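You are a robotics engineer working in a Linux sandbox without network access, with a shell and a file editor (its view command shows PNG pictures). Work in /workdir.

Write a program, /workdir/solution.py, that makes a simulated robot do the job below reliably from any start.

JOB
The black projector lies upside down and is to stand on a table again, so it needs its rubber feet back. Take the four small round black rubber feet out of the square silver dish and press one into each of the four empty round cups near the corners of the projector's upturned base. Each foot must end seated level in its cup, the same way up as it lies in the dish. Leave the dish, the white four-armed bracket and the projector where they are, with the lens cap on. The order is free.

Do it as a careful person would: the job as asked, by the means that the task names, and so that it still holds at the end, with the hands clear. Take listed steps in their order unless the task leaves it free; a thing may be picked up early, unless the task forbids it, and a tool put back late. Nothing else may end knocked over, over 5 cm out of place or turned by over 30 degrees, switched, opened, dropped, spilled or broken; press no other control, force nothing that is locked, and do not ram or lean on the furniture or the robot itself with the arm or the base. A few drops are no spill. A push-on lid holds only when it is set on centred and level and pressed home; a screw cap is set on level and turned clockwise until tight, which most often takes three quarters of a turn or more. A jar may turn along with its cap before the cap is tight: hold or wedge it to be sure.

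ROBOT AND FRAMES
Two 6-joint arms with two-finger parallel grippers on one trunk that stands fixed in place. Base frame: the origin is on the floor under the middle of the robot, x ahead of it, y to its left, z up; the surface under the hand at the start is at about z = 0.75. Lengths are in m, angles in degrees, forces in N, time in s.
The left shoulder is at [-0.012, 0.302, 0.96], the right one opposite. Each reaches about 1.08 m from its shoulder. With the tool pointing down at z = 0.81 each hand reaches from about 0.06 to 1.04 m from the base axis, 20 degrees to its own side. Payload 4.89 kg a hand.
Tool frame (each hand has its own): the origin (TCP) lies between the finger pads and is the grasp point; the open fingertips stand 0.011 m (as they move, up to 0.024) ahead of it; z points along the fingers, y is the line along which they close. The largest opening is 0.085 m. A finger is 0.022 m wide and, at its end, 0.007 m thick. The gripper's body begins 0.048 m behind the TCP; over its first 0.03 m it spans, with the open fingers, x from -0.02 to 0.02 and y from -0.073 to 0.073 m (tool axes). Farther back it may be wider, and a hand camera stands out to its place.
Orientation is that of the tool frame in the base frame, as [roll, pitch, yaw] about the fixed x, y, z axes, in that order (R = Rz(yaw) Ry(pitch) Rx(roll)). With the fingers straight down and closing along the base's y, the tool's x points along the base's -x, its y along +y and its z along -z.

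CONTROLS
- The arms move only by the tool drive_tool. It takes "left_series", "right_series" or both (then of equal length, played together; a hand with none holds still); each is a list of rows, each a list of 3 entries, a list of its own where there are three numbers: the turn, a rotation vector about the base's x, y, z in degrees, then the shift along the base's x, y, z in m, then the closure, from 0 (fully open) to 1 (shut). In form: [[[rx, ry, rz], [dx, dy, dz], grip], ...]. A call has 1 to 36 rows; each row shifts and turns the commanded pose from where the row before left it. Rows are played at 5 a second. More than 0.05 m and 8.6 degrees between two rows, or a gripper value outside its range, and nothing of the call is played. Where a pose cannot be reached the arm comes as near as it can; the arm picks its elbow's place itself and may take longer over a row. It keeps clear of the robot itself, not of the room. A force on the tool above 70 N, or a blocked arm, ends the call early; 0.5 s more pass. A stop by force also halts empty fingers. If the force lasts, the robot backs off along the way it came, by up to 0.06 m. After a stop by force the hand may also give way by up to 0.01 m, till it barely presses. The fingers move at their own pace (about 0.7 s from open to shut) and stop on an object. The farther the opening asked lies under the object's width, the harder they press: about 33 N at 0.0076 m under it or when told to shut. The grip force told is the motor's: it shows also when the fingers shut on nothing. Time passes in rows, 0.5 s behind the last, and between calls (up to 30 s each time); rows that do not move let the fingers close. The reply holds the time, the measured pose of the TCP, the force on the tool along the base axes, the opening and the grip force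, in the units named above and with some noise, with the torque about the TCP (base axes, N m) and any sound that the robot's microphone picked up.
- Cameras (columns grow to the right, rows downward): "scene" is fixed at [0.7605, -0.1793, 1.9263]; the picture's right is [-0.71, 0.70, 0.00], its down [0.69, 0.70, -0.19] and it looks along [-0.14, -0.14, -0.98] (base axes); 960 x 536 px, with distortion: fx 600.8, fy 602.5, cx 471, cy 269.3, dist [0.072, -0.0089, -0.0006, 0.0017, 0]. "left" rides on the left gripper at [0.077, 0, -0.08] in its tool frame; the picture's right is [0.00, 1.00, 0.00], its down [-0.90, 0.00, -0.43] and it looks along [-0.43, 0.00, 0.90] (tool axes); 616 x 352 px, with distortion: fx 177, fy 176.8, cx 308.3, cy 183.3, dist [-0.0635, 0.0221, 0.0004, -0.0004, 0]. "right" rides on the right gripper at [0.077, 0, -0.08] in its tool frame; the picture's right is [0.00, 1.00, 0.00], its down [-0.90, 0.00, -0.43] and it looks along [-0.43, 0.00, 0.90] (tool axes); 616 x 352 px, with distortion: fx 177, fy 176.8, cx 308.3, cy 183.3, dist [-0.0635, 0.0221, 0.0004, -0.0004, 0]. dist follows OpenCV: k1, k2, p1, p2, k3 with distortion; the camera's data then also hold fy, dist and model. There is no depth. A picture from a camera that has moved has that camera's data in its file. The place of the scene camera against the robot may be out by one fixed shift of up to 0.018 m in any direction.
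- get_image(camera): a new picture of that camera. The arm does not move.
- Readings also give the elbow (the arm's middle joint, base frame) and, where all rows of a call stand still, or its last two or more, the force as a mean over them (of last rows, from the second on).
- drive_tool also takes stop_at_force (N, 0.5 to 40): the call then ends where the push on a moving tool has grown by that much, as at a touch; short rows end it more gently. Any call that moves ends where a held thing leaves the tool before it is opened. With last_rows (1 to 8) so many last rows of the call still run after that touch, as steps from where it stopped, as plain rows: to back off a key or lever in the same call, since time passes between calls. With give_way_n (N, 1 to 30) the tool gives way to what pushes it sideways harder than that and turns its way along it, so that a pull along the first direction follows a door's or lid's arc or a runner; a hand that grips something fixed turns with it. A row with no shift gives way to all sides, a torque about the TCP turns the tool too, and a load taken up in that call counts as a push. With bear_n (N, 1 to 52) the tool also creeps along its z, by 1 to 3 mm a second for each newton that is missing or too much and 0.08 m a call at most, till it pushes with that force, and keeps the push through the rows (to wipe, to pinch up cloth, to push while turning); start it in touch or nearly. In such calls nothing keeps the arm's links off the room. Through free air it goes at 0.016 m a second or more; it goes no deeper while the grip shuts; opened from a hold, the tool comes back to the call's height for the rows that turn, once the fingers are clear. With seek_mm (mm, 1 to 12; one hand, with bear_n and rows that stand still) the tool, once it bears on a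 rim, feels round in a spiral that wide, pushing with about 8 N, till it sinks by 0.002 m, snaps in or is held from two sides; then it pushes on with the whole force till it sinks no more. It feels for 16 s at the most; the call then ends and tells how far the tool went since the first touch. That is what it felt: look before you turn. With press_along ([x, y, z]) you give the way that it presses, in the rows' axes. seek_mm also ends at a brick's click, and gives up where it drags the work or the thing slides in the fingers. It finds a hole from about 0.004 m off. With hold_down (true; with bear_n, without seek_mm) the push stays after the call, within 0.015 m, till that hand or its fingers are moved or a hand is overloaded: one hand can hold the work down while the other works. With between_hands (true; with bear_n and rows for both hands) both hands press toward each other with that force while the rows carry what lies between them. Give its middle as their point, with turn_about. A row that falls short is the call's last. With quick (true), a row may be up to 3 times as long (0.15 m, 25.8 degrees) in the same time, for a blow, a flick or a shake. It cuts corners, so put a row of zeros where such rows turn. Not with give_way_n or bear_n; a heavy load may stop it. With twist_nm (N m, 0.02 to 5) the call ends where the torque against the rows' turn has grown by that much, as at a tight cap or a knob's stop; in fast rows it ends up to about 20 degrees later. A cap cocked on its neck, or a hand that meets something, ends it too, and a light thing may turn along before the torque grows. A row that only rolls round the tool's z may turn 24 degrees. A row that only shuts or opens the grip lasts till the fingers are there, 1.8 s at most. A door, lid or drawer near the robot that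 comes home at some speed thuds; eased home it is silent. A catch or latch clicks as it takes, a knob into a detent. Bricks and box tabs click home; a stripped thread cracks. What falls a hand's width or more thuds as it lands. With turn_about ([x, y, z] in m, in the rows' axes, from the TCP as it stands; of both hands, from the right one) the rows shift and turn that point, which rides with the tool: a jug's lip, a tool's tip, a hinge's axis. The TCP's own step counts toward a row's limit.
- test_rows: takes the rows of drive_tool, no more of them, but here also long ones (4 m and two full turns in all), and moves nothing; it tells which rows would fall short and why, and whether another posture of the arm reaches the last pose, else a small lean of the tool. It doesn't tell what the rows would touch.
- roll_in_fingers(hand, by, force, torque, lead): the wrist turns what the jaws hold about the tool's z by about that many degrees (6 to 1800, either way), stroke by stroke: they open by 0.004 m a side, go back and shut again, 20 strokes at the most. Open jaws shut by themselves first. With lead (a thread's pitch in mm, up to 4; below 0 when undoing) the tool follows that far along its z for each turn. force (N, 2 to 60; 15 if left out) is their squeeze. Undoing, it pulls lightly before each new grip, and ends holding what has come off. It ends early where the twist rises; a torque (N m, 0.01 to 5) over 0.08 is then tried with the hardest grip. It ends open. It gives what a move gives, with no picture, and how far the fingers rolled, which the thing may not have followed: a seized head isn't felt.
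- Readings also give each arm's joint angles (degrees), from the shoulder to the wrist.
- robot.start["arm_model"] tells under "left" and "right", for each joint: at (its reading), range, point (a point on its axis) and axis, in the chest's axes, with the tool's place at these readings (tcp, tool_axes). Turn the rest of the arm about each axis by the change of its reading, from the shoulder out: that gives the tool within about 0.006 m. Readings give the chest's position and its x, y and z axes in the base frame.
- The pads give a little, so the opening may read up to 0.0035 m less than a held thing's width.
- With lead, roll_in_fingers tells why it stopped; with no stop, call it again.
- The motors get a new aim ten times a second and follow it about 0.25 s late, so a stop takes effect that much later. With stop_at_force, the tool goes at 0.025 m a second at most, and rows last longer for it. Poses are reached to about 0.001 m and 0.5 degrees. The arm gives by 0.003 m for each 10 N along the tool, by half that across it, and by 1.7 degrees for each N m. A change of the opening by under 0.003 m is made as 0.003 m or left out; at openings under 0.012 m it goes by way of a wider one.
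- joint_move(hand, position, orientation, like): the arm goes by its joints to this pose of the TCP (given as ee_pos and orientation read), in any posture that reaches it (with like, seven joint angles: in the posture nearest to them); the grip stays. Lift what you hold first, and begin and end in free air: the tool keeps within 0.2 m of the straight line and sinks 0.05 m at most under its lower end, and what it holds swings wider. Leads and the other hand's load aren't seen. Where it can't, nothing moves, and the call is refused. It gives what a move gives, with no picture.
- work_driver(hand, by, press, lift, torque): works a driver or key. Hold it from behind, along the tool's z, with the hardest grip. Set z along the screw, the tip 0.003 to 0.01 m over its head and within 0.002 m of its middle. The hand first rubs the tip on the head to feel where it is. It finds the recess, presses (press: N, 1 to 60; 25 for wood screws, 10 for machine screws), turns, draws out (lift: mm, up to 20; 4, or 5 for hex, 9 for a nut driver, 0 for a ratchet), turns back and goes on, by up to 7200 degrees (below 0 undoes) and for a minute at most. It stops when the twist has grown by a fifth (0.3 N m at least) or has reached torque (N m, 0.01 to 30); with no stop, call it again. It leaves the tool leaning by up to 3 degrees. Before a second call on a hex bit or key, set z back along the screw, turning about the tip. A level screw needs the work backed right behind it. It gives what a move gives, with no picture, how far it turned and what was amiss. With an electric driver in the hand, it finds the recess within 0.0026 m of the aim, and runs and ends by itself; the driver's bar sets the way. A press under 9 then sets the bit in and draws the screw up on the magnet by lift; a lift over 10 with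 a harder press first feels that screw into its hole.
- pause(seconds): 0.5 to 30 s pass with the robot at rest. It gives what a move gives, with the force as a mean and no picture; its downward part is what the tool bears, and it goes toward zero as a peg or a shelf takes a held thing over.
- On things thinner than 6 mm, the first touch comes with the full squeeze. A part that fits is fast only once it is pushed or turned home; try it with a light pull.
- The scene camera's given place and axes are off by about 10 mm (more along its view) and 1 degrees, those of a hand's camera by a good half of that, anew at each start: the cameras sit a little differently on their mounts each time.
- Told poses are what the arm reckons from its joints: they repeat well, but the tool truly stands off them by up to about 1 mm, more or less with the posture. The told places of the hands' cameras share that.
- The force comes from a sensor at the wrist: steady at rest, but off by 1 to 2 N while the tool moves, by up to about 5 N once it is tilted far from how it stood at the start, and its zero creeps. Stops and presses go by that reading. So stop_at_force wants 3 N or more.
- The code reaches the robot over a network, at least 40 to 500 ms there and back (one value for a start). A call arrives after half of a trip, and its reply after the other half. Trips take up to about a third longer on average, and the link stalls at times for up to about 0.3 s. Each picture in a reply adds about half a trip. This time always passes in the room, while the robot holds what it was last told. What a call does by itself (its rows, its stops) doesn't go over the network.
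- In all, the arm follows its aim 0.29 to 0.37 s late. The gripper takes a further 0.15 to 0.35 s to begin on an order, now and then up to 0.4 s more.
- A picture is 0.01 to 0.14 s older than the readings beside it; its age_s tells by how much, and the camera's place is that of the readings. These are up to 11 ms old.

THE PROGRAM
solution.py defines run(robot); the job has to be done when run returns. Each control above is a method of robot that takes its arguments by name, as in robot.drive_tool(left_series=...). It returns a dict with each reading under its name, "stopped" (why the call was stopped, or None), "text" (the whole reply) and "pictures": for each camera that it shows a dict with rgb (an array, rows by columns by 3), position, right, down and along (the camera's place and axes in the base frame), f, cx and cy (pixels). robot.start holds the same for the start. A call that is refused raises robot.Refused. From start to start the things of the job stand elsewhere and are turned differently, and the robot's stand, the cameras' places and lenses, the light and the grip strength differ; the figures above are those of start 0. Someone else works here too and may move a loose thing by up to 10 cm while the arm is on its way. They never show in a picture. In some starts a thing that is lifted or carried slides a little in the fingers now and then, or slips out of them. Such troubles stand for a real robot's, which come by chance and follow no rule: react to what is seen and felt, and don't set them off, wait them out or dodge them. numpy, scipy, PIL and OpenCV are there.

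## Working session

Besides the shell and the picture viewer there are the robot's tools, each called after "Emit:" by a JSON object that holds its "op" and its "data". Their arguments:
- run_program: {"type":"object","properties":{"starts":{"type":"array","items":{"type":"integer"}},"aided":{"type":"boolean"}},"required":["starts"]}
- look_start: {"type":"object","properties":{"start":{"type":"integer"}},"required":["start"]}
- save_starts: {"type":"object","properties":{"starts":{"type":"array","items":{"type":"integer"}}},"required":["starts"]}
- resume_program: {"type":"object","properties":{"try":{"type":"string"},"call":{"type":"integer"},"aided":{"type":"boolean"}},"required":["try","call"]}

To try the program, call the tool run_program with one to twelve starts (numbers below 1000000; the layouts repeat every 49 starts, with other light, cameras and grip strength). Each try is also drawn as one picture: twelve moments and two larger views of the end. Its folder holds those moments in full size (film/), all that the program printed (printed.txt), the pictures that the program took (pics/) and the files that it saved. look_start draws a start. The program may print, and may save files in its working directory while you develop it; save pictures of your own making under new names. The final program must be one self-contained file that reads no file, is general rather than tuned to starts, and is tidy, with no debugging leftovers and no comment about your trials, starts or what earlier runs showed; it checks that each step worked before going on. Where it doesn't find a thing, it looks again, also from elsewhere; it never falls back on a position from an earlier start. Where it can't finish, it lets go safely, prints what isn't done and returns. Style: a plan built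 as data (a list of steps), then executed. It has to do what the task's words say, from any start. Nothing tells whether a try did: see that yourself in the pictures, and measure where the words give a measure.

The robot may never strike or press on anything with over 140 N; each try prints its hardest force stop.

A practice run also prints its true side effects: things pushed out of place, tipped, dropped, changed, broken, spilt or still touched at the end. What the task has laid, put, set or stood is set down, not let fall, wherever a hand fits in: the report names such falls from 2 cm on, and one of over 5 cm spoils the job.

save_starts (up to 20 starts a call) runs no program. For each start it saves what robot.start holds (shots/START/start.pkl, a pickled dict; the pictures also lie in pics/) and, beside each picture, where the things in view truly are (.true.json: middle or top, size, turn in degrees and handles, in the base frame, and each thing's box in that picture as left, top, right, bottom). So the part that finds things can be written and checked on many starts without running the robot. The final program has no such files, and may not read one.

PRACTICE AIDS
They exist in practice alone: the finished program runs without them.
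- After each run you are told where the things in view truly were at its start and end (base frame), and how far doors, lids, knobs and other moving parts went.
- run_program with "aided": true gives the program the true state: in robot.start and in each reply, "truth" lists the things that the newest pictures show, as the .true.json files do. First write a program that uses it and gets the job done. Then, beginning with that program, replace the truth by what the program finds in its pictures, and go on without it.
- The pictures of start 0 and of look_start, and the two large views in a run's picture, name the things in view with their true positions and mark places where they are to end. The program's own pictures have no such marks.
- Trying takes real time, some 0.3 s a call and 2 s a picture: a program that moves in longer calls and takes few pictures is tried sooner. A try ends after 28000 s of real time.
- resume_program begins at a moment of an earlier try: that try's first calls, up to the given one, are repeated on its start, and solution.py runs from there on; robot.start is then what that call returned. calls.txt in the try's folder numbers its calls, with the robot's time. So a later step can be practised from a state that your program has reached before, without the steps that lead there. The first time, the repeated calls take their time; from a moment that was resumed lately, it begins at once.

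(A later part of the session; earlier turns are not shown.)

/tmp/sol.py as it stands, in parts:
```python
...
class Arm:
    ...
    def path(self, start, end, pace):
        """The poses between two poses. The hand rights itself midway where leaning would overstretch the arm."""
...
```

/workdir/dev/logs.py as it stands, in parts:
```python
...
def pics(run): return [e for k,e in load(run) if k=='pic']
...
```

```bash
cd /workdir; sed -n 1,360p dev/p3_job.py
```

```text
# ---------------------------------------------------------------- the job

LEANS = (LEAN, LEAN + 8)
OTHER_TILTS = (58.0, 20.0, 5.0)
TURNING_TILTS = (69.0, -8.0)
CUP_SWINGS = (12, 20, 30, 45, 60, 80, 100, 120)
FOOT_SWINGS = (12, *range(20, 310, 10))
IMPOSSIBLE = 10.0  # the cost of a pose that leaves the hand no room
PRESS_FORCE = 45.0
CARRY_OVER_TABLE, CARRY_OVER_BASE = 0.768, 0.877
CARRY_PACE, CLIMB_PACE = 0.018, 0.035
SURELY_SEEN, CLEARLY_SEEN, SEEN_FLAT, SEEN_ON_EDGE = 0.72, 0.58, 0.48, 0.44
TRIES = 10
# Views of the dish: turn, tilt, and the fingertips' place ahead, aside and above its middle.
CALIBRATION_VIEWS = ((0, 40, (-0.07, 0, 0.08)), (0, 40, (-0.06, 0, 0.025)), (0, 40, (-0.09, 0.03, 0.03)),
                     (30, 40, (-0.055, -0.03, 0.025)), (30, 15, (-0.045, 0, 0.025)),
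                     (70, 15, (-0.045, 0, 0.03)), (0, 15, (-0.045, 0, 0.025)))
CUP_VIEWS = ((-0.027, -0.01, 0.012), (-0.03, 0.015, 0.012), (-0.045, 0, 0.012))
FOOT_VIEW = (-0.025, 0, 0.014)
DISH_VIEWS = ((-0.07, 0, 0.035), (-0.06, 0.05, 0.035), (-0.06, -0.05, 0.035))

# Spots on which to turn a foot over, from the middle of the dish.
BENCHES = ((0, 0), (0.015, 0.1), (0.015, -0.1), (0.015, 0.14), (0.015, -0.14), (0.015, 0.18), (0.015, -0.18))
# Flat spots of the base beside a cup, counted inward from it.
LEDGES = ((0.012, 0.032), (0.012, 0.058), (0.04, 0.04))
# Where to feel for the mouth of a cup: ahead and aside of where it was seen, in mm.
PROBES = ((0, 0), (-1.2, 0), (1.2, 0), (-0.6, 1), (0.6, -1), (-0.6, -1), (0.6, 1),
          (-2.4, 0), (2.4, 0), (-1.8, 1), (1.8, -1), (-1.8, -1), (1.8, 1), (0, 2), (0, -2))

# A cup as measured: its centre, the hand's heading and tilt there, a felt spot of the base beside it,
# and whether it was seen to be empty.
Target = collections.namedtuple("Target", "centre heading tilt ledge empty")
# A loose foot: how clearly it was seen, its centre, its axis if it seems to stand on edge, and whether its top is dark.
Foot = collections.namedtuple("Foot", "score centre axis upright")
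Step = collections.namedtuple("Step", "action cup")


class Job:
    """What is known of the room, and the steps of the work."""

    def __init__(self, robot):
        self.robot = robot
        self.arms = [Arm(robot, "right"), Arm(robot, "left")]
        self.dish = self.projector = self.first_scene = self.target = None
        self.shares = {}
        self.mishaps = []  # where the fingers were when a step failed
        self.duds = []  # where a pinch found nothing, and its heading
        self.seated, self.vain_searches = set(), 0

    # Finding the dish and the projector

    def scene(self):
        for arm in self.arms:
            arm.park()
        return View(self.robot.get_image(camera="scene")["pictures"]["scene"])

    def look_over(self, xy, back, height):
        arm, middle = self.arm, at_height(xy, height)
        headings = [arm.heading_at(middle, swing) for swing in CUP_SWINGS]
        poses = [(middle - back * about_z(heading)[:, 0], heading, LEAN) for heading in headings]
        arm.travel(*min(poses, key=lambda pose: max(0.5, arm.strain(*pose))))
        return arm.look()

    def guesses(self, see, known):
        """Rough places of a thing: where it was, then by the scene camera, then by hand from high up."""
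        if known is not None:
            yield known
        for xy in (None, None, (0.6, -0.25), (0.6, 0.1), (0.85, -0.25), (0.8, 0.1)):
            if xy is None:
                place = see(self.scene(), (0.65, 0.0), 0.47)
            else:
                xy = (xy[0], self.arm.sign * xy[1])
                place = see(self.look_over(xy, 0.12, 1.05), xy, 0.25)
            if place is not None:
                yield place

    def find(self, name, see, known):
        for guess in self.guesses(see, known):
            for back, height in ((0.11, 0.94), (0.2, 1.04)):
                view = self.look_over(guess.xy, back, height)
                place = see(view, guess.xy, 0.16)
                if place is not None:
                    return place, view
        raise Trouble(f"the {name} is not in sight")

    def find_projector(self):
        self.projector, _ = self.find("projector", see_projector, self.projector)
        dbg('projector', tproj(self.projector))  #dbg

    def find_dish(self):
        self.dish, view = self.find("dish", see_dish, self.dish)
        projector = see_projector(view, self.projector.xy, 0.16)
        dbg('dish', tdish(self.dish), tproj(projector))  #dbg
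        if projector is not None and apart(projector.xy, self.projector.xy) > 0.025:
            known = self.projector
            self.find_projector()
            if apart(known.xy, self.projector.xy) > 0.008:
                raise Trouble("the projector has been moved")

    def relief(self, points):
        """The height of what stands at these points."""
        local, in_dish = self.projector.local(points), np.abs(self.dish.local(points)).max(-1)
        return np.select([(to_nearest(local, BUMPS) < 0.008) | (outside(local, LENS_HUMP) == 0), outside(local, FLAT_BASE) == 0,
                          beside_projector(local) == 0, in_dish < DISH_HALF + 0.002],
                         [PROJECTOR_TOP, BASE, HOUSING, np.interp(in_dish, DISH_WALL, (DISH_FLOOR, DISH_RIM))], TABLE)

    # Choosing arm and heading

    def ledges(self, cup):
        return [self.projector.point(CUPS[cup] - np.sign(CUPS[cup]) * inward, BASE) for inward in LEDGES]

    def way_to_cup(self, arm, cup):
        """Cost, heading and tilt of the easiest way for an arm to work at a cup."""
        centre = self.projector.point(CUPS[cup], CUP_RIM)
        ways = []
        for swing, tilt in itertools.product(CUP_SWINGS, LEANS):
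            heading = arm.heading_at(centre, swing)
            points = [centre + about_z(heading) @ offset for offset in ([0.004, 0, -0.03], [0.004, 0, 0.03], [-0.05, 0, 0.03])]
            strain = max(arm.strain(point, heading, tilt) for point in points + self.ledges(cup)[:1])
            ways.append((strain + swing / 600 + abs(tilt - LEAN) / 60, heading, tilt))
        return min(ways)

    def way_to_foot(self, arm, point, *tilts):
        """Cost and heading of the easiest way to work at a point of a surface, clear of what is round it."""
        ways = []
        for swing in FOOT_SWINGS:
            heading = arm.heading_at(point, swing)
            poses = [(point + about_z(heading) @ offset, heading, tilt)
                     for offset in ((0, 0, 0), FOOT_VIEW) for tilt in tilts]
            room = min(arm.clearance(*pose, self.projector) for pose in poses) if point[2] < HOUSING - 0.03 else 1.0
            underside = point + UNDERSIDE @ attitude(heading, tilts[0]).T
            snag = np.maximum(self.relief(underside) - underside[:, 2] - 0.001, 0)
            failed = sum(apart(point, dud) < 0.006 and abs(heading - way) < 15 for dud, way in self.duds)
            strain = max(arm.strain(*pose) for pose in poses + [(at_height(point, CLEAR_HEIGHT), heading, LEAN)])
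            ways.append((strain + abs(swing - 20) / 1000 + 0.4 * failed + max(0.0, 0.03 - room) / 0.025
                         + (snag.max() + 3 * snag.mean()) / 0.008 + IMPOSSIBLE * (room < 0.004 or strain > 1.3), heading))
        return min(ways)

    def way_to_stray(self, foot, tilt):
        """Heading and tilt at which to get at a stray foot; that tilt is liked best."""
        floor = foot - FOOT_HEIGHT / 2 * UP
        ways = [self.way_to_foot(self.arm, floor, lean) + (lean,) for lean in (tilt, *OTHER_TILTS)]
        cost, heading, tilt = min(ways, key=lambda way: way[0] + 0.3 * (way[2] != tilt))
        dbg('  way', round(cost, 2), round(self.arm.swing_at(foot, heading)), round(heading), tilt)  #dbg
        if cost > IMPOSSIBLE:
            self.duds += [(foot, heading)] * 3
            raise Trouble("the stray foot is out of reach")
        return heading, tilt

    def bench(self):
        """The best spot on which to turn a foot over, and the heading for that."""
        spots = [at_height(xy, self.relief(xy)) for xy in self.dish.xy + BENCHES]
        ways = [self.way_to_foot(self.arm, spot, *TURNING_TILTS) + (spot,) for spot in spots if spot[2] < DISH_RIM]
        cost, heading, spot = min(ways, key=lambda way: way[0] + apart(way[2], self.dish.xy))
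        dbg('  bench', round(cost, 2), mm(spot[:2] - self.dish.xy), round(self.arm.swing_at(spot, heading)))  #dbg
        if cost > IMPOSSIBLE:
            raise Trouble("there is no room to turn a foot over")
        return spot, heading

    def share_out(self):
        """Settles which arm does which of the open cups."""
        cups, costs = [cup for cup in CUPS if cup not in self.seated], {}
        for arm, cup in itertools.product(self.arms, cups):
            at_cup, _, tilt = self.way_to_cup(arm, cup)
            costs[arm, cup] = max(at_cup, self.way_to_foot(arm, self.dish.point((0, 0), DISH_FLOOR), tilt)[0])

        def total(choice):
            each = [costs[pair] for pair in zip(choice, cups)]
            return sum(cost + 10 * (cost > 1.1) for cost in each) + sum(
                0.4 if not arm.calibrated else 0.0 for arm in set(choice))
        self.shares = dict(zip(cups, min(itertools.product(self.arms, repeat=len(cups)), key=total)))
        dbg('share', *['%s %.2f cup %d/%d;' % (a.side[0], costs[a, c], a.swing_at(self.projector.point(CUPS[c], 0), self.way_to_cup(a, c)[1]) + .5, self.way_to_cup(a, c)[2]) for c, a in self.shares.items()])  #dbg

    def use(self, arm):
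        for other in self.arms:
            if other is not arm:
                other.park()
        self.arm = arm

    def is_near_and_clear(self, point, heading, tilt):
        """Whether the hand can go straight to a pose, without a wide swing and clear of dish and projector."""
        arm = self.arm
        return abs(arm.swing_at(point, heading) - arm.swing_at(arm.point, arm.heading)) < 100 and all(
            pose[0][2] > DISH_RIM + 0.003 and arm.clearance(*pose, self.projector) > 0.01 and arm.strain(*pose) < 1.2
            for pose in arm.path(arm.pose, (point, heading, tilt), 0.015))

    def approach(self, *pose):
        if pose[0][2] < HOUSING - 0.02 and self.arm.clearance(*pose, self.projector) < 0.002:
            raise Trouble("there is no room for the hand beside the projector")
        (self.arm.move if self.is_near_and_clear(*pose) else self.arm.travel)(*pose)

    def stand(self, spot, heading, tilt, offset):
        """The pose at an offset from a spot, or as much higher as the projector calls for."""
        point = spot + about_z(heading) @ offset
        while point[2] < CLEAR_HEIGHT and self.arm.clearance(point, heading, tilt, self.projector) < 0.012:
            point[2] += 0.01
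        return self.arm.eased(point, heading, tilt)

    def look_from_near(self, *where):
        self.approach(*self.stand(*where))
        return self.arm.look()

    def calibrate(self, arm):
        """Finds how a hand camera really sits, from views of the feet in the dish."""
        self.use(arm)
        self.find_projector()
        self.find_dish()
        middle = self.dish.point((0, 0), DISH_FLOOR)
        sightings, feet, mount = [], None, np.zeros(6)
        swing = arm.swing_at(middle, self.way_to_foot(arm, middle, LEAN)[1])

        def misses(unknown):
            spots = unknown[6:].reshape(-1, 3)
            return np.concatenate([v.mounted(unknown[:6]).project(spots[k]) - pixel for v, k, pixel in sightings] + [
                unknown[:3] * 30, unknown[3:6] * 15, (spots[:, 2] - DISH_FLOOR - FOOT_HEIGHT / 2) * 150])
        for turn, tilt, offset in CALIBRATION_VIEWS:
            heading = min((arm.heading_at(middle, swing + either) for either in (turn, -turn)),
                          key=lambda way: max(0.7, arm.strain(middle + about_z(way) @ offset, way, tilt)))
            view = self.look_from_near(middle, heading, tilt, offset).mounted(mount)
            dish = see_dish(view, self.dish.xy, 0.04)
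            seen = [] if dish is None else see_feet(view, dish)
            dbg('  cal', len(seen), round(arm.point[2], 3))  #dbg
            if not seen:
                continue
            if feet is None:
                feet = np.array(seen)
            shifts = [s - f for s in seen for f in feet if apart(s, f) < 0.016]
            for centre in seen:
                gaps = np.linalg.norm(feet + (np.median(shifts, 0) if shifts else 0) - centre, axis=1)
                if gaps.min() < 0.005:
                    sightings.append((view, gaps.argmin(), view.project(centre)))
            fit = least_squares(misses, np.append(mount, feet), x_scale=0.001, loss="soft_l1", f_scale=0.4)
            mount, feet = fit.x[:6], fit.x[6:].reshape(-1, 3)
        if len({id(view) for view, _, _ in sightings}) < 5:
            raise Trouble("too few views of the feet to check the camera")
        dbg('calibrated', arm.side, len(sightings), round(fit.fun[:2 * len(sightings)].std(), 2), mm(mount[:3]), np.degrees(mount[3:]).round(2), [tfoot(f) for f in feet])  #dbg
        if fit.fun[:2 * len(sightings)].std() > 0.5:
            raise Trouble("the views of the feet disagree")
        rubber = np.median([view.mounted(mount).brightness(feet[k]) for view, k, _ in sightings])
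        arm.mount, arm.pale, arm.calibrated = mount, np.sqrt(235 * rubber), True

    # Finding feet

    def foot_in_dish(self, tilt):
        """The centre of the handiest foot that lies dark side up in the dish, or None."""
        arm = self.arm
        middle = self.dish.point((0, 0), DISH_FLOOR)
        heading = self.way_to_foot(arm, middle, tilt)[1]
        for offset in DISH_VIEWS:
            view = self.look_from_near(middle, heading, tilt, offset)
            dish = see_dish(view, self.dish.xy, 0.04)
            if dish is None:
                self.dish = None
                raise Trouble("the dish is not where it was")
            self.dish = dish
            feet = [foot for foot in see_feet(view, dish) if view.brightness(foot) < arm.pale]
            if feet:
                foot = min(feet, key=lambda f: self.way_to_foot(arm, at_height(f, DISH_FLOOR), tilt)[0]
                           + 20 * min(apart(f, dish.xy), 0.02))
                spot = at_height(foot, DISH_FLOOR)
                view = self.look_from_near(spot, self.way_to_foot(arm, spot, tilt)[1], tilt, FOOT_VIEW)
                foot, radius, share = fit_circle(view, foot, FOOT_RADIUS, DARK, span=0.003)
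                dbg('foot', len(feet), tfoot(foot), mm(radius), round(share, 2))  #dbg
                if share > 0.8 and abs(radius / FOOT_RADIUS - 1) < 0.15:
                    return foot
        return None

    def inspect(self, xy, half, heading=None):
        """Looks at a spot from two sides. Gives the loose feet within half of it, the clearest first."""
        arm = self.arm
        spot = at_height(xy, min(BASE, self.relief(np.array(xy))))
        if heading is None:
            heading = self.way_to_foot(arm, spot + 0.03 * UP, LEAN)[1]
        offsets = [(-0.03 - half, aside, 0.03) for aside in (-0.025, 0.025)]
        if max(arm.strain(*self.stand(spot, heading, LEAN, offset)) for offset in offsets) > 1.2:
            return []
        views = [self.look_from_near(spot, heading, LEAN, offset) for offset in offsets]
        feet = []
        for found in (see_flat_feet(views, spot, half, self.dish, self.projector), see_feet_on_edge(views, spot, half, self.relief)):
            for score, centre, axis in sorted(found, key=lambda foot: -foot[0]):
                is_new = all(apart(centre, other.centre) > 0.01 for other in feet)
                is_dud = sum(apart(centre, dud) < 0.004 for dud, _ in self.duds) >= 3
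                if is_new and not is_dud and score > (SEEN_FLAT if axis is None else SEEN_ON_EDGE):
                    feet.append(Foot(score, centre, axis, max(view.brightness(centre + 0.002 * UP) for view in views) < arm.pale))
        dbg('  inspect', spot, half, [('F' if f.axis is None else 'E', float(round(f.score, 2)), int(f.upright), tfoot(f.centre)) for f in feet[:3]])  #dbg
        return feet

    def is_free_ground(self, spot):
        """Whether a spot is on the projector or by the lane between it and the dish, where nothing else stands."""
        lane = np.linspace(self.dish.xy, self.projector.xy, 20)
        lane = [self.dish.xy, *lane[beside_projector(self.projector.local(lane)) > 0]]
        return beside_projector(self.projector.local(spot)) < 0.005 or min(apart(spot, point) for point in lane) < 0.14

    def changed_spots(self):
        """Where the scene camera now shows something small that was not there at first."""
        view = self.scene()
        seen = see_projector(view, (0.65, 0.0), 0.47)
        offset = np.append(self.projector.xy - (self.projector if seen is None else seen).xy, 0)
        spots = []
        for point in see_changes(self.first_scene, view, at_height((0.75, 0), TABLE + FOOT_HEIGHT), 0.6):
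            higher = point + (view.position - point) * (BASE - TABLE) / (view.position[2] - point[2]) + offset
            spot = higher if beside_projector(self.projector.local(higher)) < 0.003 else point + offset
            if (spot[0] > self.dish.xy[0] - 0.08 and apart(spot, self.dish.xy) > 0.06
                    and all(apart(self.projector.local(spot), cup) > 0.01 for cup in CUPS.values())):
                spots.append(spot)
        return [spot for spot in spots if self.is_free_ground(spot)][:5]

    def leads(self):
        """Spots to search for a stray foot, and how far round each: the likeliest first."""
        for index, point in reversed(list(enumerate(self.mishaps))):
            if all(apart(point, later) > 0.025 for later in self.mishaps[index + 1:]):
                yield point, 0.06
        yield self.dish.xy, 0.06
        for point in self.changed_spots():
            yield point, 0.03
        for local in itertools.product((-0.1, 0.0, 0.1), (-0.07, 0.06)):
            yield self.projector.point(local, BASE), 0.07
        grid = [self.dish.xy + step for step in itertools.product(np.arange(0, 0.35, 0.1), np.arange(-0.3, 0.35, 0.1))]
        for point in sorted(grid, key=lambda point: apart(point, self.projector.xy)):
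            if self.relief(point) == TABLE:
                yield point, 0.06

    def search(self):
        """Finds a foot that has strayed. A doubtful find counts only when there is no clear one anywhere."""
        examined, feet = [], []
        for spot, half in self.leads() if self.vain_searches < 2 else ():
            for candidate in self.inspect(spot, half)[:2] if self.is_free_ground(spot) else ():
                if all(apart(candidate.centre, other) > 0.005 for other in examined):
                    examined.append(candidate.centre)
                    feet += self.inspect(candidate.centre, 0.008)[:1]
                    if feet and feet[-1].score > CLEARLY_SEEN:
                        return feet[-1]
        if not feet:
            self.vain_searches += 1
            raise Trouble("no loose foot is in sight")
        return max(feet, key=lambda foot: foot.score)

    # Handling feet

    def pinch(self, foot, heading, tilt, floor=None):
        """Takes a foot low down by its sides. Unless told, it feels where the floor is."""
        arm, axes = self.arm, about_z(heading)
        aim = foot - axes[:, 0] * 0.002 * np.tan(np.radians(45 - tilt))
        self.duds.append((foot, heading))
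        arm.move(grip=OPEN, rest=0)
        self.approach(aim + 0.014 * UP, heading, tilt)
        before = arm.look() if apart(foot, self.dish.xy) < 0.07 else None
        if floor is None:
            arm.move(aim + 0.005 * UP)
            floor = arm.touch(0.014)[2]
            if floor > foot[2] - 0.0003:
                raise Trouble("the fingers met something beside the foot")
        arm.settle(at_height(aim, floor + 0.0008))
        arm.move(grip=PINCH, rest=2)
        dbg('grip floor', mm(floor - foot[2]), 'up', mm(arm.measured()[2] - floor), arm.reading('width'), arm.reading('gripper_force'))  #dbg
        if not arm.holds_foot():
            raise Trouble("the fingers missed the foot")
```

```bash
cd /workdir; sed -n 361,720p dev/p3_job.py
```

```text
        self.duds.pop()
        arm.load = axes.T @ (foot - arm.measured())
        arm.move(aim + 0.014 * UP, pace=0.007)
        if before is not None and has_moved(self.dish, before, arm.look()):
            self.let_go()
            raise Trouble("the dish moved with the foot")
        dbg('held', mm(arm.load), 'true', theld(arm, True))  #dbg

    def hazard(self, start, end):
        """How bad a stretch is for a foot that may fall: flat, open ground is best."""
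        points = np.linspace(start, end, 40)
        by_wall = beside_projector(self.projector.local(points)) < 0.03
        by_edge = points[:, 0] < self.dish.xy[0] - 0.025
        return apart(start, end) * np.mean(np.where(self.relief(points) == BASE, 0.15, 0.2 + by_wall + by_edge))

    def low_stretch(self, start, toward, swing):
        """How far the hand can go from start toward a point at the height of start."""
        arm, reached = self.arm, start
        for point in np.linspace(start, at_height(toward, start[2]), 40):
            pose = point, arm.heading_at(point, swing), arm.tilt
            if arm.clearance(*pose, self.projector) < 0.018 or arm.strain(*pose) > 0.8:
                break
            reached = point
        return reached

    def bring(self, end, heading):
        """Carries a foot to a point, as low over the table and the projector as they allow."""
        arm = self.arm
        arm.rise(CARRY_OVER_TABLE, pace=CARRY_PACE)
        if end[2] > HOUSING or not self.is_near_and_clear(end, heading, arm.tilt):
            first, last = arm.swing_at(arm.point, arm.heading), arm.swing_at(end, heading)
            ways = [self.projector.point(local, CARRY_OVER_BASE)
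                    for local in itertools.product(np.linspace(-0.105, 0.105, 9), np.linspace(-0.045, 0.09, 6))]
            via = min(ways + [at_height(end, CARRY_OVER_BASE)], key=lambda p: self.hazard(arm.point, p) + self.hazard(p, end))
            climb, descent = self.low_stretch(arm.point, via, first), self.low_stretch(end, via, last)
            for swing, points in ((first, [climb]), (first, [at_height(climb, CARRY_OVER_BASE + 0.003), via]),
                                  (last, [via]), (last, [at_height(descent, CARRY_OVER_BASE + 0.003), descent])):
                poses = [(point, arm.heading_at(point, swing), arm.tilt) for point in points]
                poses = [pose for pose in poses if arm.strain(*pose) < 1.2]
                is_wide_turn = abs(arm.swing_at(arm.point, arm.heading) - swing) > 25
                if poses and (is_wide_turn or np.linalg.norm(poses[-1][0] - arm.point) > 0.001):
                    arm.follow(poses, CLIMB_PACE if abs(points[-1][2] - arm.point[2]) > 0.05 else CARRY_PACE, rest=0)
                dbg_drop(self, points, climb, via)  #dbg
        arm.move(end, heading, pace=CARRY_PACE)

    def let_go(self):
        """Sets the held foot on what is below it. Gives the point at which the fingers opened."""
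        arm = self.arm
        point = arm.touch(0.022)
        arm.move(grip=OPEN, rest=2)
        arm.shift(up=0.014, pace=0.005, rest=0)
        return point

    def put_down(self, spot):
        """Sets the held foot down in the dish or on the table."""
        arm, above = self.arm, at_height(spot, CARRY_OVER_TABLE)
        heading = arm.heading_at(spot, arm.swing_at(arm.point, arm.heading))
        if arm.clearance(spot, heading, arm.tilt, self.projector) < 0.015 or arm.strain(spot, heading, arm.tilt) > 1:
            cost, heading = self.way_to_foot(arm, spot, arm.tilt)
            if cost > IMPOSSIBLE:
                raise Trouble("there is no room to set the foot down")
        self.bring(above, heading)
        self.mishaps.append(self.let_go())

    def lies_flat(self, foot):
        """Touches a foot from above. One that stands on its edge is tipped over, away from any wall."""
        arm, floor = self.arm, foot.centre - FOOT_HEIGHT / 2 * UP
        heading, tilt = self.way_to_stray(foot.centre, LEAN)
        arm.move(grip=SHUT, rest=0)
        self.approach(floor + 0.018 * UP, heading, tilt)
        height = arm.touch(0.026)[2] - floor[2]
        dbg('  lies', mm(height), tilt, theld(arm, True), foot.axis)  #dbg
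        is_flat, is_on_edge = (abs(height - size) < 0.0025 for size in (FOOT_HEIGHT, 2 * FOOT_RADIUS))
        if not is_flat:
            self.duds += [(foot.centre, heading)] * (1 if is_on_edge else 3)
        if is_on_edge:
            axis = about_z(heading)[:, 0] if foot.axis is None else foot.axis
            way = min((axis, -axis), key=lambda way: self.relief(floor + 0.015 * way) - 0.001 * way[0])
            arm.move(arm.point + 0.009 * way, pace=0.003, yields=True)
        arm.shift(up=0.014, pace=0.007, rest=0)
        return is_flat

    def turn_over(self, foot, bench, heading):
        """Turns a foot onto its edge and, unless it falls flat by itself, on from there."""
        arm, ahead = self.arm, about_z(heading)[:, 0]
        for _ in range(2):
            self.pinch(foot, heading, TURNING_TILTS[0])
            arm.move(at_height(bench, CARRY_OVER_TABLE + 0.002) - 0.004 * ahead, tilt=TURNING_TILTS[1], pace=0.03)
            foot = at_height(self.let_go(), foot[2]) + 0.003 * ahead
            self.mishaps.append(foot)
            dbg('  turned', theld(arm, True))  #dbg
            if any(seen.axis is None and seen.score > CLEARLY_SEEN for seen in self.inspect(foot, 0.02, heading)):
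                return

    def take_stray(self, tilt):
        """Takes up a stray foot if it is fit to be carried as it lies. Else it is brought a step nearer to that."""
        foot = self.search()
        self.mishaps.append(foot.centre)
        if (foot.axis is not None or foot.score < SURELY_SEEN) and not self.lies_flat(foot):
            return False
        bench, heading = (self.dish.point((0, 0), DISH_FLOOR), None) if foot.upright else self.bench()
        if foot.axis is None and not foot.upright and apart(foot.centre, bench) < 0.012:
            self.turn_over(foot.centre, bench, heading)
            return False
        self.pinch(foot.centre, *self.way_to_stray(foot.centre, tilt))
        if foot.axis is None and foot.upright and self.arm.tilt == tilt:
            return True
        self.put_down(bench)
        return False

    def sight_cup(self, guess):
        """The cup's centre from its brass insert or, where its floor glares, from that. Else None."""
        view = self.arm.look()
        for radius in (BRASS_RADIUS, CUP_RADIUS):
            centre, size, share = fit_circle(view, guess, radius, BRASS, span=0.0025)
            dbg('  cup', tcup(centre), 'vs guess', mm(centre - guess)[:2], mm(size), round(share, 2))  #dbg
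            right_size = min(abs(size - BRASS_RADIUS), abs(size - CUP_RADIUS)) < 0.0005
            if share > 0.8 and right_size and apart(centre, guess) < 0.005:
                return centre
        return None

    def feel_ledge(self, cup):
        """A free spot of the base beside a cup, at the height at which the arm feels it."""
        arm = self.arm
        for spot in self.ledges(cup):
            arm.rise(CARRY_OVER_BASE)
            arm.move(at_height(spot, CARRY_OVER_BASE), rest=0)
            arm.move(spot + 0.008 * UP)
            ledge = arm.touch(0.013)
            if abs(ledge[2] - BASE) < 0.0022:
                return ledge
        raise Trouble("the projector's base is not at its height")

    def as_felt(self, height):
        """A height at the cup as the arm reckons it."""
        return height + self.target.ledge[2] - BASE

    def feel_foot(self, ahead):
        """Touches what stands in the cup. Gives how much higher it is than a seated foot."""
        arm, target = self.arm, self.target
        arm.rise(PROJECTOR_TOP + 0.006)
        arm.settle(at_height(target.centre, PROJECTOR_TOP + 0.006) + ahead * about_z(target.heading)[:, 0], 0.0006)
        return arm.touch(0.013)[2] - self.as_felt(PROJECTOR_TOP)

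    def press_home(self, ahead):
        """Presses on the foot and feels across its near and far part. Gives where it still stands proud, or None."""
        if self.feel_foot(ahead) < -0.0012:
            raise Trouble("no foot is in the cup")
        self.arm.bear_down(PRESS_FORCE)
        heights = {part: self.feel_foot(part) for part in (-0.0025, 0.0025)}
        dbg('  heights', mm(list(heights.values())), tall(self.arm) and tseat(self.target.centre))  #dbg
        return max(heights, key=heights.get) if max(heights.values()) > 0.0007 else None

    # The steps

    def prepare(self, _):
        """Finds the things and shares the cups out among the arms."""
        view = self.first_scene = self.scene()
        self.projector = next(self.guesses(see_projector, see_projector(view, (0.65, 0.0), 0.47)), None)
        self.dish = next(self.guesses(see_dish, see_dish(view, (0.65, 0.0), 0.47)), None)
        if self.projector is None or self.dish is None:
            raise Trouble("the dish or the projector is not in sight")
        self.share_out()
        for arm in self.arms[::-1]:
            if arm in self.shares.values() and not arm.calibrated:
                self.calibrate(arm)

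    def measure(self, cup):
        """Finds the cup's centre by sight and the height of the base beside it by touch."""
        self.use(self.shares[cup])
        arm = self.arm
        if not arm.calibrated:
            self.calibrate(arm)
        arm.move(grip=SHUT)
        self.find_projector()
        guess = self.projector.point(CUPS[cup], CUP_FLOOR)
        cost, heading, tilt = self.way_to_cup(arm, cup)
        if cost > 1.3:
            self.share_out()
            if self.shares[cup] is not arm:
                raise Trouble("the cup is out of this arm's reach")
        arm.travel(at_height(guess, CLEAR_HEIGHT) - 0.04 * about_z(heading)[:, 0], heading, tilt)
        sights = []
        for offset in CUP_VIEWS[::-1]:
            arm.move(guess + about_z(heading) @ offset)
            sights.append(self.sight_cup(guess))
        sights = [centre for centre in sights if centre is not None]
        self.target = Target(np.median(sights or [guess], 0), heading, tilt, self.feel_ledge(cup), bool(sights))
        dbg('  level', mm(self.target.ledge[2] - BASE), 'local', mm(self.projector.local(self.target.centre) - CUPS[cup]))  #dbg

    def fetch(self, _):
        """Takes a foot out of the dish or, once that is empty, one that has strayed."""
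        arm, tilt = self.arm, self.target.tilt
        if not self.target.empty:
            return
        arm.rise(grip=OPEN)
        self.find_dish()
        dbg_fetch(self)  #dbg
        for _ in range(7):
            foot = self.foot_in_dish(tilt)
            if foot is not None:
                self.pinch(foot, self.way_to_foot(arm, at_height(foot, DISH_FLOOR), tilt)[1], tilt)
            if foot is not None or self.take_stray(tilt):
                return
        raise Trouble("no foot could be got dark side up")

    def carry(self, _):
        """Brings the foot to just before its cup and checks that the cup is still there."""
        target = self.target
        if not target.empty:
            return
        points = [target.centre + about_z(target.heading) @ offset for offset in CUP_VIEWS]
        self.bring(points[0], target.heading)
        for point in points:
            self.arm.move(point, pace=CARRY_PACE)
            centre = self.sight_cup(target.centre)
            dbg('  held', theld(self.arm), self.arm.reading('gripper_force'))  #dbg
            if centre is not None and apart(centre, target.centre) < 0.001:
                return
        raise Trouble("the cup is not where it was")

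    def regrip(self, _):
        """Sets the foot down beside its cup and takes it again higher up, so that it can reach into the cup."""
        arm, target = self.arm, self.target
        if not target.empty:
            return
        arm.move(at_height(target.ledge, CARRY_OVER_BASE), pace=CARRY_PACE, rest=0)
        arm.move(target.ledge + 0.006 * UP, pace=CARRY_PACE, rest=0)
        guess = at_height(self.let_go(), BASE + FOOT_HEIGHT)
        arm.shift(ahead=-0.036)
        view = arm.look()
        points, scores = roundness(view, guess, 0.005, 0.00025)
        foot = points[np.unravel_index(scores.argmax(), scores.shape)]
        dbg('  ledge', round(scores.max(), 2), tfoot(foot), 'guess', tfoot(guess), 'bright', round(view.brightness(foot)), round(arm.pale))  #dbg
        if view.brightness(foot) > arm.pale:
            raise Trouble("the foot has turned over")
        foot = at_height(foot if scores.max() > 0.4 else guess, BASE + FOOT_HEIGHT / 2)
        self.pinch(foot, target.heading, target.tilt, floor=target.ledge[2] + 0.0007)

    def insert(self, _):
        """Feels for the mouth of the cup with the foot, and lets it go only once it has sunk in."""
        arm, target = self.arm, self.target
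        if not target.empty:
            return
        axes, rim = about_z(target.heading), self.as_felt(CUP_RIM)
        aim = at_height(target.centre, rim + 0.005) - axes[:, 0] * (arm.load[0] + 0.0003)
        aim = aim + dbg_miss(self)  #dbg
        arm.move(aim + 0.003 * UP, pace=0.015, rest=0)
        for ahead, aside in PROBES:
            arm.settle(aim + axes @ [ahead / 1000, aside / 1000, 0])
            height = arm.touch(0.009)[2]
            dbg('  try', ahead, aside, 'over rim', mm(height - rim), theld(arm, True))  #dbg
            if dbg_forced(): height = 0  #dbg
            if height < rim + 0.0006:
                arm.move(grip=AJAR, rest=2)
                arm.shift(up=0.01, pace=0.005, rest=0)
                return
            arm.shift(up=0.004, rest=0)
        raise Trouble("the foot does not go into the cup")

    def press(self, cup):
        """Presses the foot home and checks that it is there, dark side up and level."""
        arm, target = self.arm, self.target
        top = at_height(target.centre, PROJECTOR_TOP)
        arm.rise(CARRY_OVER_BASE)
        arm.move(top + about_z(target.heading) @ (-0.027, 0, 0.008))
        upright = arm.look().brightness(top) < arm.pale
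        dbg('  released', tseat(top), upright)  #dbg
        arm.move(top + 0.008 * UP, grip=SHUT)
        proud = 0.0
        for _ in range(2 if upright else 0):
            proud = self.press_home(proud)
            arm.rise(CARRY_OVER_BASE)
            if proud is None:
                self.seated.add(cup)
                return
        self.pinch(top, target.heading, target.tilt, floor=self.as_felt(CUP_RIM) - 0.0003)
        raise Trouble("the foot did not sit right in its cup")

    def recover(self):
        """Gets the hand clear after a failed step. A foot that it still holds goes back into the dish."""
        arm = self.arm
        for _ in range(3):
            self.mishaps.append(arm.point)
            try:
                if arm.way_back is not None:
                    arm.move(*arm.way_back)
                if arm.load is not None:
                    self.find_projector()
                    self.find_dish()
                    self.put_down(self.dish.point((0, 0), DISH_FLOOR))
                if arm.grip == PINCH:
                    arm.move(grip=OPEN, rest=2)
                arm.rise()
                return
            except Trouble as trouble:
                print(f"While getting clear: {trouble}.")

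    def finish(self):
        """Sets down what a hand may still hold and takes both hands away."""
        for arm in self.arms:
            try:
                if arm.load is not None:
                    arm.touch(arm.point[2] - TABLE + 0.003)
                    arm.move(grip=OPEN, rest=2)
                arm.park()
            except Trouble as trouble:
                print(f"While taking the hands away: {trouble}.")


def steps_for(cup):
    return [Step(action, cup) for action in (Job.measure, Job.fetch, Job.carry, Job.regrip, Job.insert, Job.press)]


def execute(job, plan):
    """Works through the steps. When one fails, all steps for its cup go to the end of the plan again."""
    whole, plan, failures = plan, list(plan), collections.Counter()
    while plan:
        step = plan.pop(0)
        dbg('==', step.action.__name__, step.cup, job.arm.reply['clock'])  #dbg
        try:
            step.action(job, step.cup)
        except (Trouble, ValueError) as trouble:
            print(f"{step.action.__name__} ({step.cup or 'all cups'}): {trouble}.")
            dbg('TROUBLE', step.action.__name__, trouble, 'at', job.arm.measured(), tall(job.arm))  #dbg
            job.recover()
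            failures[step.cup] += 1
            plan = [other for other in plan if other.cup != step.cup]
            if failures[step.cup] < TRIES:
                plan += [other for other in whole if other.cup == step.cup]


def run(robot):
    job = Job(robot)
    execute(job, [Step(Job.prepare, None)])
    order = sorted(job.shares, key=lambda cup: job.shares[cup] is not job.arm)
    execute(job, [step for cup in order for step in steps_for(cup)])
    job.finish()
    job.scene(); dbg('END', tall())  #dbg
    missing = [cup for cup in CUPS if cup not in job.seated]
    print(f"Not done: no foot is seated in these cups: {', '.join(missing)}." if missing else "All four feet are seated.")
```

```bash
cd /workdir; cat dev/hook.py dev/tests.py dev/tests_stray.py dev/build.sh dev/res.sh dev/sumrun.sh dev/ins.sh dev/logs.py; cat runs/028*/dbg.txt | tail -30
```

```text
# ---- development only
import pickle, sys
np.set_printoptions(precision=4, suppress=True, linewidth=200)
LOG, TRUE = [], {'now': [], 'all': {}}
def dbg(*a): LOG.append(('say', ' '.join(map(str, a))))
def mm(v): return (np.asarray(v) * 1000).round(1)
def _named(n): return [t for t in TRUE['now'] if n in t['name']]
def _near(n, p, key='centre'):
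    T = _named(n)
    return min(T, key=lambda t: np.linalg.norm(np.array(t[key]) - p)) if T else None
def tdish(d):
    t = TRUE['all'].get('screw dish')
    return None if not t or d is None else (mm(d.xy - t['centre'][:2]).tolist(), d.yaw)
def tproj(d):
    t = TRUE['all'].get('projector')
    return d and (t and (mm(d.xy - t['centre'][:2]).tolist(), round((d.yaw - t['yaw'] + 180) % 360 - 180, 1)) or 'found')
def tfoot(p):
    t = _near('rubber foot', p); return t and mm(p - t['centre']).tolist()
def tcup(p):
    t = _near('foot cup', p, 'top'); return t and mm(p - t['top'])[:2].tolist()
def theld(arm, fresh=False):
    if fresh and TRUE['all']: arm.look()
    t = _near('rubber foot', arm.measured())
    return t and (mm(about_z(arm.heading).T @ (t['centre'] - arm.measured())).tolist(), t['tilt'])
def tseat(p):
    t, c = _near('rubber foot', p), _near('foot cup', p, 'top')
    return t and c and (mm(np.array(t['centre']) - c['top']).tolist(), t['tilt'])
def tall(arm=None):
    if arm and TRUE['all']: arm.look()
    return [(t['centre'], t['tilt']) for t in _named('rubber foot')]
EV = {'n': 0}
def _event():
    t = TRUE['all'].get('projector')
    if not t: return None
    EV.setdefault('plan', TESTS.get(min(KEYS, key=lambda k: apart(KEYS[k], t['centre']) + abs((KEYS[k][2] - t['yaw'] + 180) % 360 - 180) / 1000), {}))
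    return EV['plan'].get(EV['n'])
def _done(): dbg('TEST', EV['plan'].pop(EV['n']))
def dbg_fetch(job):
    EV['n'] += 1
    if _event() == 'flip':
        _done(); job.turn_over(job.foot_in_dish(LEAN))
def dbg_miss(job):
    if isinstance(_event(), tuple):
        d = about_z(job.arm.heading) @ [_event()[0] / 1000, _event()[1] / 1000, 0]; _done(); return d
    return 0
def dbg_drop(job, points, climb, via):
    e, arm = _event(), job.arm
    if not isinstance(e, str) or points[0] is not climb or arm.point[2] > 0.8: return
    top = at_height(climb, CARRY_OVER_BASE); h = lambda p: arm.heading_at(p, arm.swing_at(arm.point, arm.heading))
    if e in ('high', 'edge', 'via'): arm.move(top)
    if e == 'mid': arm.move(at_height(climb, 0.82))
    if e == 'edge':
        for p in np.linspace(top, via, 60):
            if beside_projector(job.projector.local(p)) == 0: break
        arm.move(p, h(p))
    if e == 'via': arm.move(via, h(via))
    _done()
    job.robot.drive_tool(**{arm.side + '_series': [[[0, 0, 0], [0, 0, 0], g] for g in (OPEN, OPEN, OPEN, PINCH, PINCH)]})
    arm.move()
class TimeUp(Exception): pass
class Spy:
    def __init__(s, r): s._r = r; s.last = r.start; s._note(r.start)
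    def __getattr__(s, k): return getattr(s._r, k)
    def _note(s, L):
        if 'truth' in L:
            TRUE['now'] = L['truth']; TRUE['all'].update({t['name']: t for t in L['truth']})
    def drive_tool(s, **k):
        s.last = s._r.drive_tool(**k)
        if s.last['clock'] > LIMIT: raise TimeUp
        heard = [x for x in s.last if 'sound' in x or 'heard' in x or 'microphone' in x]
        if heard: dbg('SOUND', [(x, s.last[x]) for x in heard], s.last['clock'])
        return s.last
    def get_image(s, camera):
        L = s._r.get_image(camera=camera); s._note(L)
        f = sys._getframe(1); names = []
        while f and len(names) < 4: names.append(f.f_code.co_name); f = f.f_back
        arm = sys._getframe(1).f_locals.get('self')
        if 'theld' not in names and 'tall' not in names:
            LOG.append(('pic', dict(where=names, cam=camera, pic=L['pictures'][camera], truth=L.get('truth'), mount=getattr(arm, 'mount', np.zeros(6)),
                                    point=arm.measured() if hasattr(arm, 'measured') else None, heading=getattr(arm, 'heading', None), tilt=getattr(arm, 'tilt', None), grip=getattr(arm, 'grip', None), clock=s.last.get('clock'))))
        return L
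_run = run
def run(robot):
    try: _run(Spy(robot))
    except TimeUp: pass
    except Exception: import traceback; dbg('CRASH', traceback.format_exc()); sys.stdout.write('CRASH')
    finally:
        pickle.dump(LOG, open('log.pkl', 'wb')); open('dbg.txt', 'w').write('\n'.join(e for k, e in LOG if k == 'say') + '\n')
def dbg_forced(): return any(k == 'say' and e.startswith('TEST (') and e.endswith('1)') and e.count(',') == 2 for k, e in LOG[-3:])
TESTS = {}
LIMIT = 900
def run(robot):
    job = Job(robot); job.scene()
    T = TRUE['all']; job.dish = Place(T['screw dish']['centre'], 0); job.projector = Place(T['projector']['centre'], T['projector']['yaw'])
    arm = job.arm; mid = job.dish.point((0, 0), DISH_FLOOR); h = arm.heading_at(mid, 20)
    def foot(at):
        job.look_from_near(at, h, LEAN, (-0.05, 0.01, 0.035))
        t = min(_named('rubber foot'), key=lambda t: apart(t['centre'], at)); d = _named('screw dish')
        return np.array(t['centre']), t['tilt'], d and np.array(d[0]['centre'])
    def drag(at, tilt, off, press, way):
        f, _, d0 = foot(at); ax = about_z(h)
        arm.move(grip=SHUT, rest=0); arm.move(f + 0.012 * UP + ax @ [off / 1000, 0, 0], h, tilt); z = arm.touch(0.02)[2]
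        if press: arm.shift(up=-press / 1000, yields=True)
        arm.shift(0.015 * way[0], 0.015 * way[1], pace=0.003, yields=True); F = arm.reading('ft_force'); e = arm.measured()
        arm.shift(up=0.014)
        g, t, d1 = foot(f)
        dbg('DRAG', 'z', round(f[2], 3), 'tilt', tilt, 'off', off, 'press', press, way, 'moved', mm(ax.T @ (g - f)), t, 'dish', mm(d1 - d0)[:2], 'F', F, 'dz', mm(e[2] - z))
        return g
    f = foot(mid)[0]
    for press, way in ((0, (-1, 0)), (0, (1, 0)), (1.5, (-1, 0)), (1.5, (1, 0))): f = drag(f, 40, 0, press, way)
    job.pinch(foot(f)[0], h, LEAN); arm.rise(0.775); f = at_height(mid + [0.05, -0.12, 0], 0.77); arm.move(f); job.let_go(); f[2] = TABLE
    for tilt, off, press, way in ((40, 0, 0, (-1, 0)), (40, 0, 0, (1, 0)), (40, 0, 0, (0, 1)), (40, 0, 1.5, (-1, 0)), (40, 0, 1.5, (1, 0)), (40, 0, 1.5, (0, -1)),
                                  (40, -3, 0, (-1, 0)), (40, 3, 0, (-1, 0)), (40, -3, 1.5, (1, 0)), (20, 0, 1.5, (1, 0)), (20, 0, 0, (-1, 0)), (55, 0, 0, (-1, 0)), (55, 0, 1.5, (1, 0))):
        f = drag(f, tilt, off, press, way)
TESTS = {}
LIMIT = 2000
def fetch(job, cup):
    for tries in range(4):
        try: job.fetch(cup); return tries
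        except Trouble as e: dbg('TROUBLE', e, tall(job.arm)); job.recover()
    dbg('RESULT FAILED'); raise TimeUp
def run(robot):
    global print
    print = lambda *a: dbg('PRINT', *a)
    job = Job(robot); execute(job, [Step(Job.prepare, None)]); arm = job.arm
    rng = np.random.default_rng(int(job.projector.xy[0] * 1000))
    job.shares = {c: a for c, a in job.shares.items() if a is arm}; cup = next(iter(job.shares))
    job.measure(cup); away = -np.sign(job.projector.xy[1] - job.dish.xy[1])
    for k in range(3):
        fetch(job, cup); spot = job.dish.point((0, 0), TABLE) + [0.02 + 0.03 * k, away * 0.3, 0]
        try: arm.rise(0.775); job.bring(at_height(spot, 0.77), job.way_to_foot(arm, spot, arm.tilt)[1]); job.let_go()
        except Trouble: pass
        arm.rise()
    job.first_scene = job.scene(); fetch(job, cup)
    for n in range(20):
        kind = ('wall', 'high', 'high', 'projector', 'high', 'outwall')[(n + int(job.projector.xy[0] * 1000)) % 6]
        try:
            for _ in range(300):
                t = rng.uniform(-1, 1); q = about_z(90 * rng.integers(4))[:2, :2]
                xy = job.dish.xy + (q @ [0.032, 0.024 * t] if kind == 'wall' else q @ [0.056, 0.03 * t] if kind == 'outwall' else rng.uniform(-0.2, 0.2, 2))
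                b = beside_projector(job.projector.local(xy))
                if xy[0] > job.dish.xy[0] - (0.035 if kind == 'wall' else 0.01) and job.is_free_ground(xy) and (0.015 < b < 0.04 if kind == 'projector' else b > 0.03) and (kind != 'high' or apart(xy, job.dish.xy) < 0.12): break
            z = 0.877 if kind in ('high', 'projector') else 0.772
            h = job.way_to_foot(arm, at_height(xy, z if z > .8 else .76), arm.tilt)[1]
            arm.travel(at_height(xy, CLEAR_HEIGHT), h, arm.tilt)
            while arm.clearance(at_height(xy, z), h, arm.tilt, job.projector) < 0.008 and z < .88: z += 0.01
            arm.move(at_height(xy, z), pace=0.02); arm.move(grip=OPEN, rest=3)
        except Trouble as e: dbg('setup', e)
        job.mishaps = [arm.point]; job.duds = []; job.vain_searches = 0; t0 = arm.reply['clock']; arm.rise()
        dbg('CASE', n, kind, mm(xy - job.dish.xy), 'z', round(z, 3))
        tries = fetch(job, cup)
        dbg('RESULT', kind, tries, round(arm.reply['clock'] - t0), theld(arm, True))
#!/bin/bash
# build.sh dev | final
cd /workdir/dev
if [ "$1" = final ]; then cat p1_see.py p2_arm.py p3_job.py | grep -v '#dbg$' > ../solution.py
else cat p1_see.py p2_arm.py p3_job.py keys.py tests.py hook.py > ../solution.py; fi
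cat p1_see.py p2_arm.py p3_job.py keys.py tests.py hook.py > /tmp/sol.py
python3 -m py_compile ../solution.py && wc -l ../solution.py
#!/bin/bash
cd /workdir; date; for d in runs/$1_*; do echo "## $d"; grep "CASE\|RESULT\|TROUBLE\|setup\|PRINT\|CRASH" $d/dbg.txt | cut -c1-${2:-110} | awk '/^CASE/{printf "%s ",$0;next}{print}'; done; cat runs/$1_*/dbg.txt | grep "^moved" | awk '{print $2}' | sort -n | uniq -c | tr -s '\n ' ' '
#!/bin/bash
# sumrun.sh NNN pattern
for d in /workdir/runs/$1_start*; do echo "--- $(basename $d)"; grep -E "$2" $d/dbg.txt | cut -c1-${3:-200}; done
#!/bin/bash
# ins.sh NNN [starts]: one line per insertion
for d in /workdir/runs/$1_start${2:-*}; do echo "-- $(basename $d)"; grep -E "^  ledge|^  try|^  released|^  heights|^TEST|^END" $d/dbg.txt | sed -E 's/np.float(32|64)//g; s/np\.//g; s/ +/ /g; s/ over rim//; s/released/REL/; s/ guess \[[^]]*\]//; s/(try [^(]*)\(\[[^]]*\], ([0-9]+)\)/\1t\2;/; s/try //; s/heights (\[[^]]*\]) \(\[[^]]*\], ([0-9]+)\)/H\1t\2/; s/ True//; s/bright //' | tr '\n' ' ' | sed 's/ ledge/\nL/g; s/END/\nEND/; s/\.0,/,/g; s/\.0\]/]/g' | grep -v '^$' | cut -c1-330; done
import sys,pickle; sys.path[:0]=['/tmp','/workdir/dev']
from sol import *; from view import grid,gam,crop
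def load(run): return pickle.load(open(f'/workdir/runs/{run}/log.pkl','rb'))
def pics(run): return [e for k,e in load(run) if k=='pic']
def V(e): return View(e["pic"],None if e["cam"]=="scene" else e["mount"])
def top(v,c,heading=0,half=.012,cell=.0001,g=.6):
    s=np.arange(-half,half,cell); X=np.stack(np.meshgrid(-s,-s,[0.],indexing='ij'),-1)[:,:,0]@about_z(heading).T+c
    return np.ascontiguousarray(gam(np.clip(v.sample(X),0,255),g)[:,:,::-1])
def label(im,t): cv2.putText(im,str(t),(3,14),0,.45,(0,255,255),1); return im
DRAG z 0.756 tilt 40 off 0 press 0 (-1, 0) moved [0. 0. 1.] 0 dish [0. 0.] F [0.2 0.  0. ] dz -0.4
DRAG z 0.757 tilt 40 off 0 press 0 (1, 0) moved [2.2 0.3 0. ] 0 dish [1. 1.] F [-0.2 -0.4  0.1] dz 0.0
DRAG z 0.757 tilt 40 off 0 press 1.5 (-1, 0) moved [-14.4  -0.2   0. ] 0 dish [ -8. -11.] F [1.2 1.1 2.5] dz 0.0
DRAG z 0.757 tilt 40 off 0 press 1.5 (1, 0) moved [14.4  0.2  0. ] 0 dish [ 8. 12.] F [-0.8 -2.3  4.4] dz -0.1
grip floor -2.9 up 0.5 0.01 27.2
moved 0.68
CRASH Traceback (most recent call last):
  File "solution.py", line 1440, in run
    try: _run(Spy(robot))
         ~~~~^^^^^^^^^^^^
  File "solution.py", line 1351, in run
    job.pinch(foot(f)[0], h, LEAN); arm.rise(0.775); f = at_height(mid + [0.05, -0.12, 0], 0.77); arm.move(f); job.let_go(); f[2] = TABLE
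    ~~~~~~~~~^^^^^^^^^^^^^^^^^^^^^
  File "solution.py", line 993, in pinch
    raise Trouble("the dish moved with the foot")
<run_path>.Trouble: the dish moved with the foot
```

```bash
cd /workdir; cat > /tmp/a.py <<'E'
import sys; sys.path[:0]=['/workdir/dev']
from logs import *
P=pics('028_start1')
for e in P[-4:]:
    d=[t for t in (e['truth'] or []) if 'dish' in t['name']]
    print(e['where'],e['point'].round(4),d and (d[0]['centre'],d[0].get('tilt'),d[0].get('yaw')), [(t['centre'],t['tilt']) for t in e['truth'] if 'rubber foot' in t['name']])
ims=[np.ascontiguousarray(gam(e['pic']['rgb'],.7)[:,:,::-1]) for e in P[-2:]]
cv2.imwrite('/tmp/v.png',np.hstack(ims))
E
python3 /tmp/a.py
```

```text
['look', 'look_from_near', 'foot', 'drag'] [ 0.5182 -0.1139  0.7919] ([0.581, -0.048, 0.756], 0, -90.0) [([0.599, -0.066, 0.756], 0), ([0.563, -0.066, 0.757], 0), ([0.599, -0.03, 0.756], 0), ([0.563, -0.03, 0.756], 0)]
['look', 'look_from_near', 'foot', 'run'] [ 0.5264 -0.1027  0.792 ] ([0.581, -0.048, 0.756], 0, -90.0) [([0.599, -0.066, 0.756], 0), ([0.563, -0.066, 0.757], 0), ([0.599, -0.03, 0.756], 0), ([0.563, -0.03, 0.756], 0)]
['look', 'pinch', 'run', 'run'] [ 0.5625 -0.0666  0.771 ] ([0.581, -0.048, 0.756], 0, -90.0) [([0.599, -0.066, 0.756], 0), ([0.563, -0.066, 0.757], 0), ([0.599, -0.03, 0.756], 0), ([0.563, -0.03, 0.756], 0)]
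['look', 'pinch', 'run', 'run'] [ 0.5627 -0.0664  0.771 ] ([0.581, -0.049, 0.772], 1, -90.0) [([0.599, -0.066, 0.773], 1), ([0.563, -0.066, 0.773], 0), ([0.599, -0.03, 0.772], 1), ([0.563, -0.03, 0.773], 1)]
```

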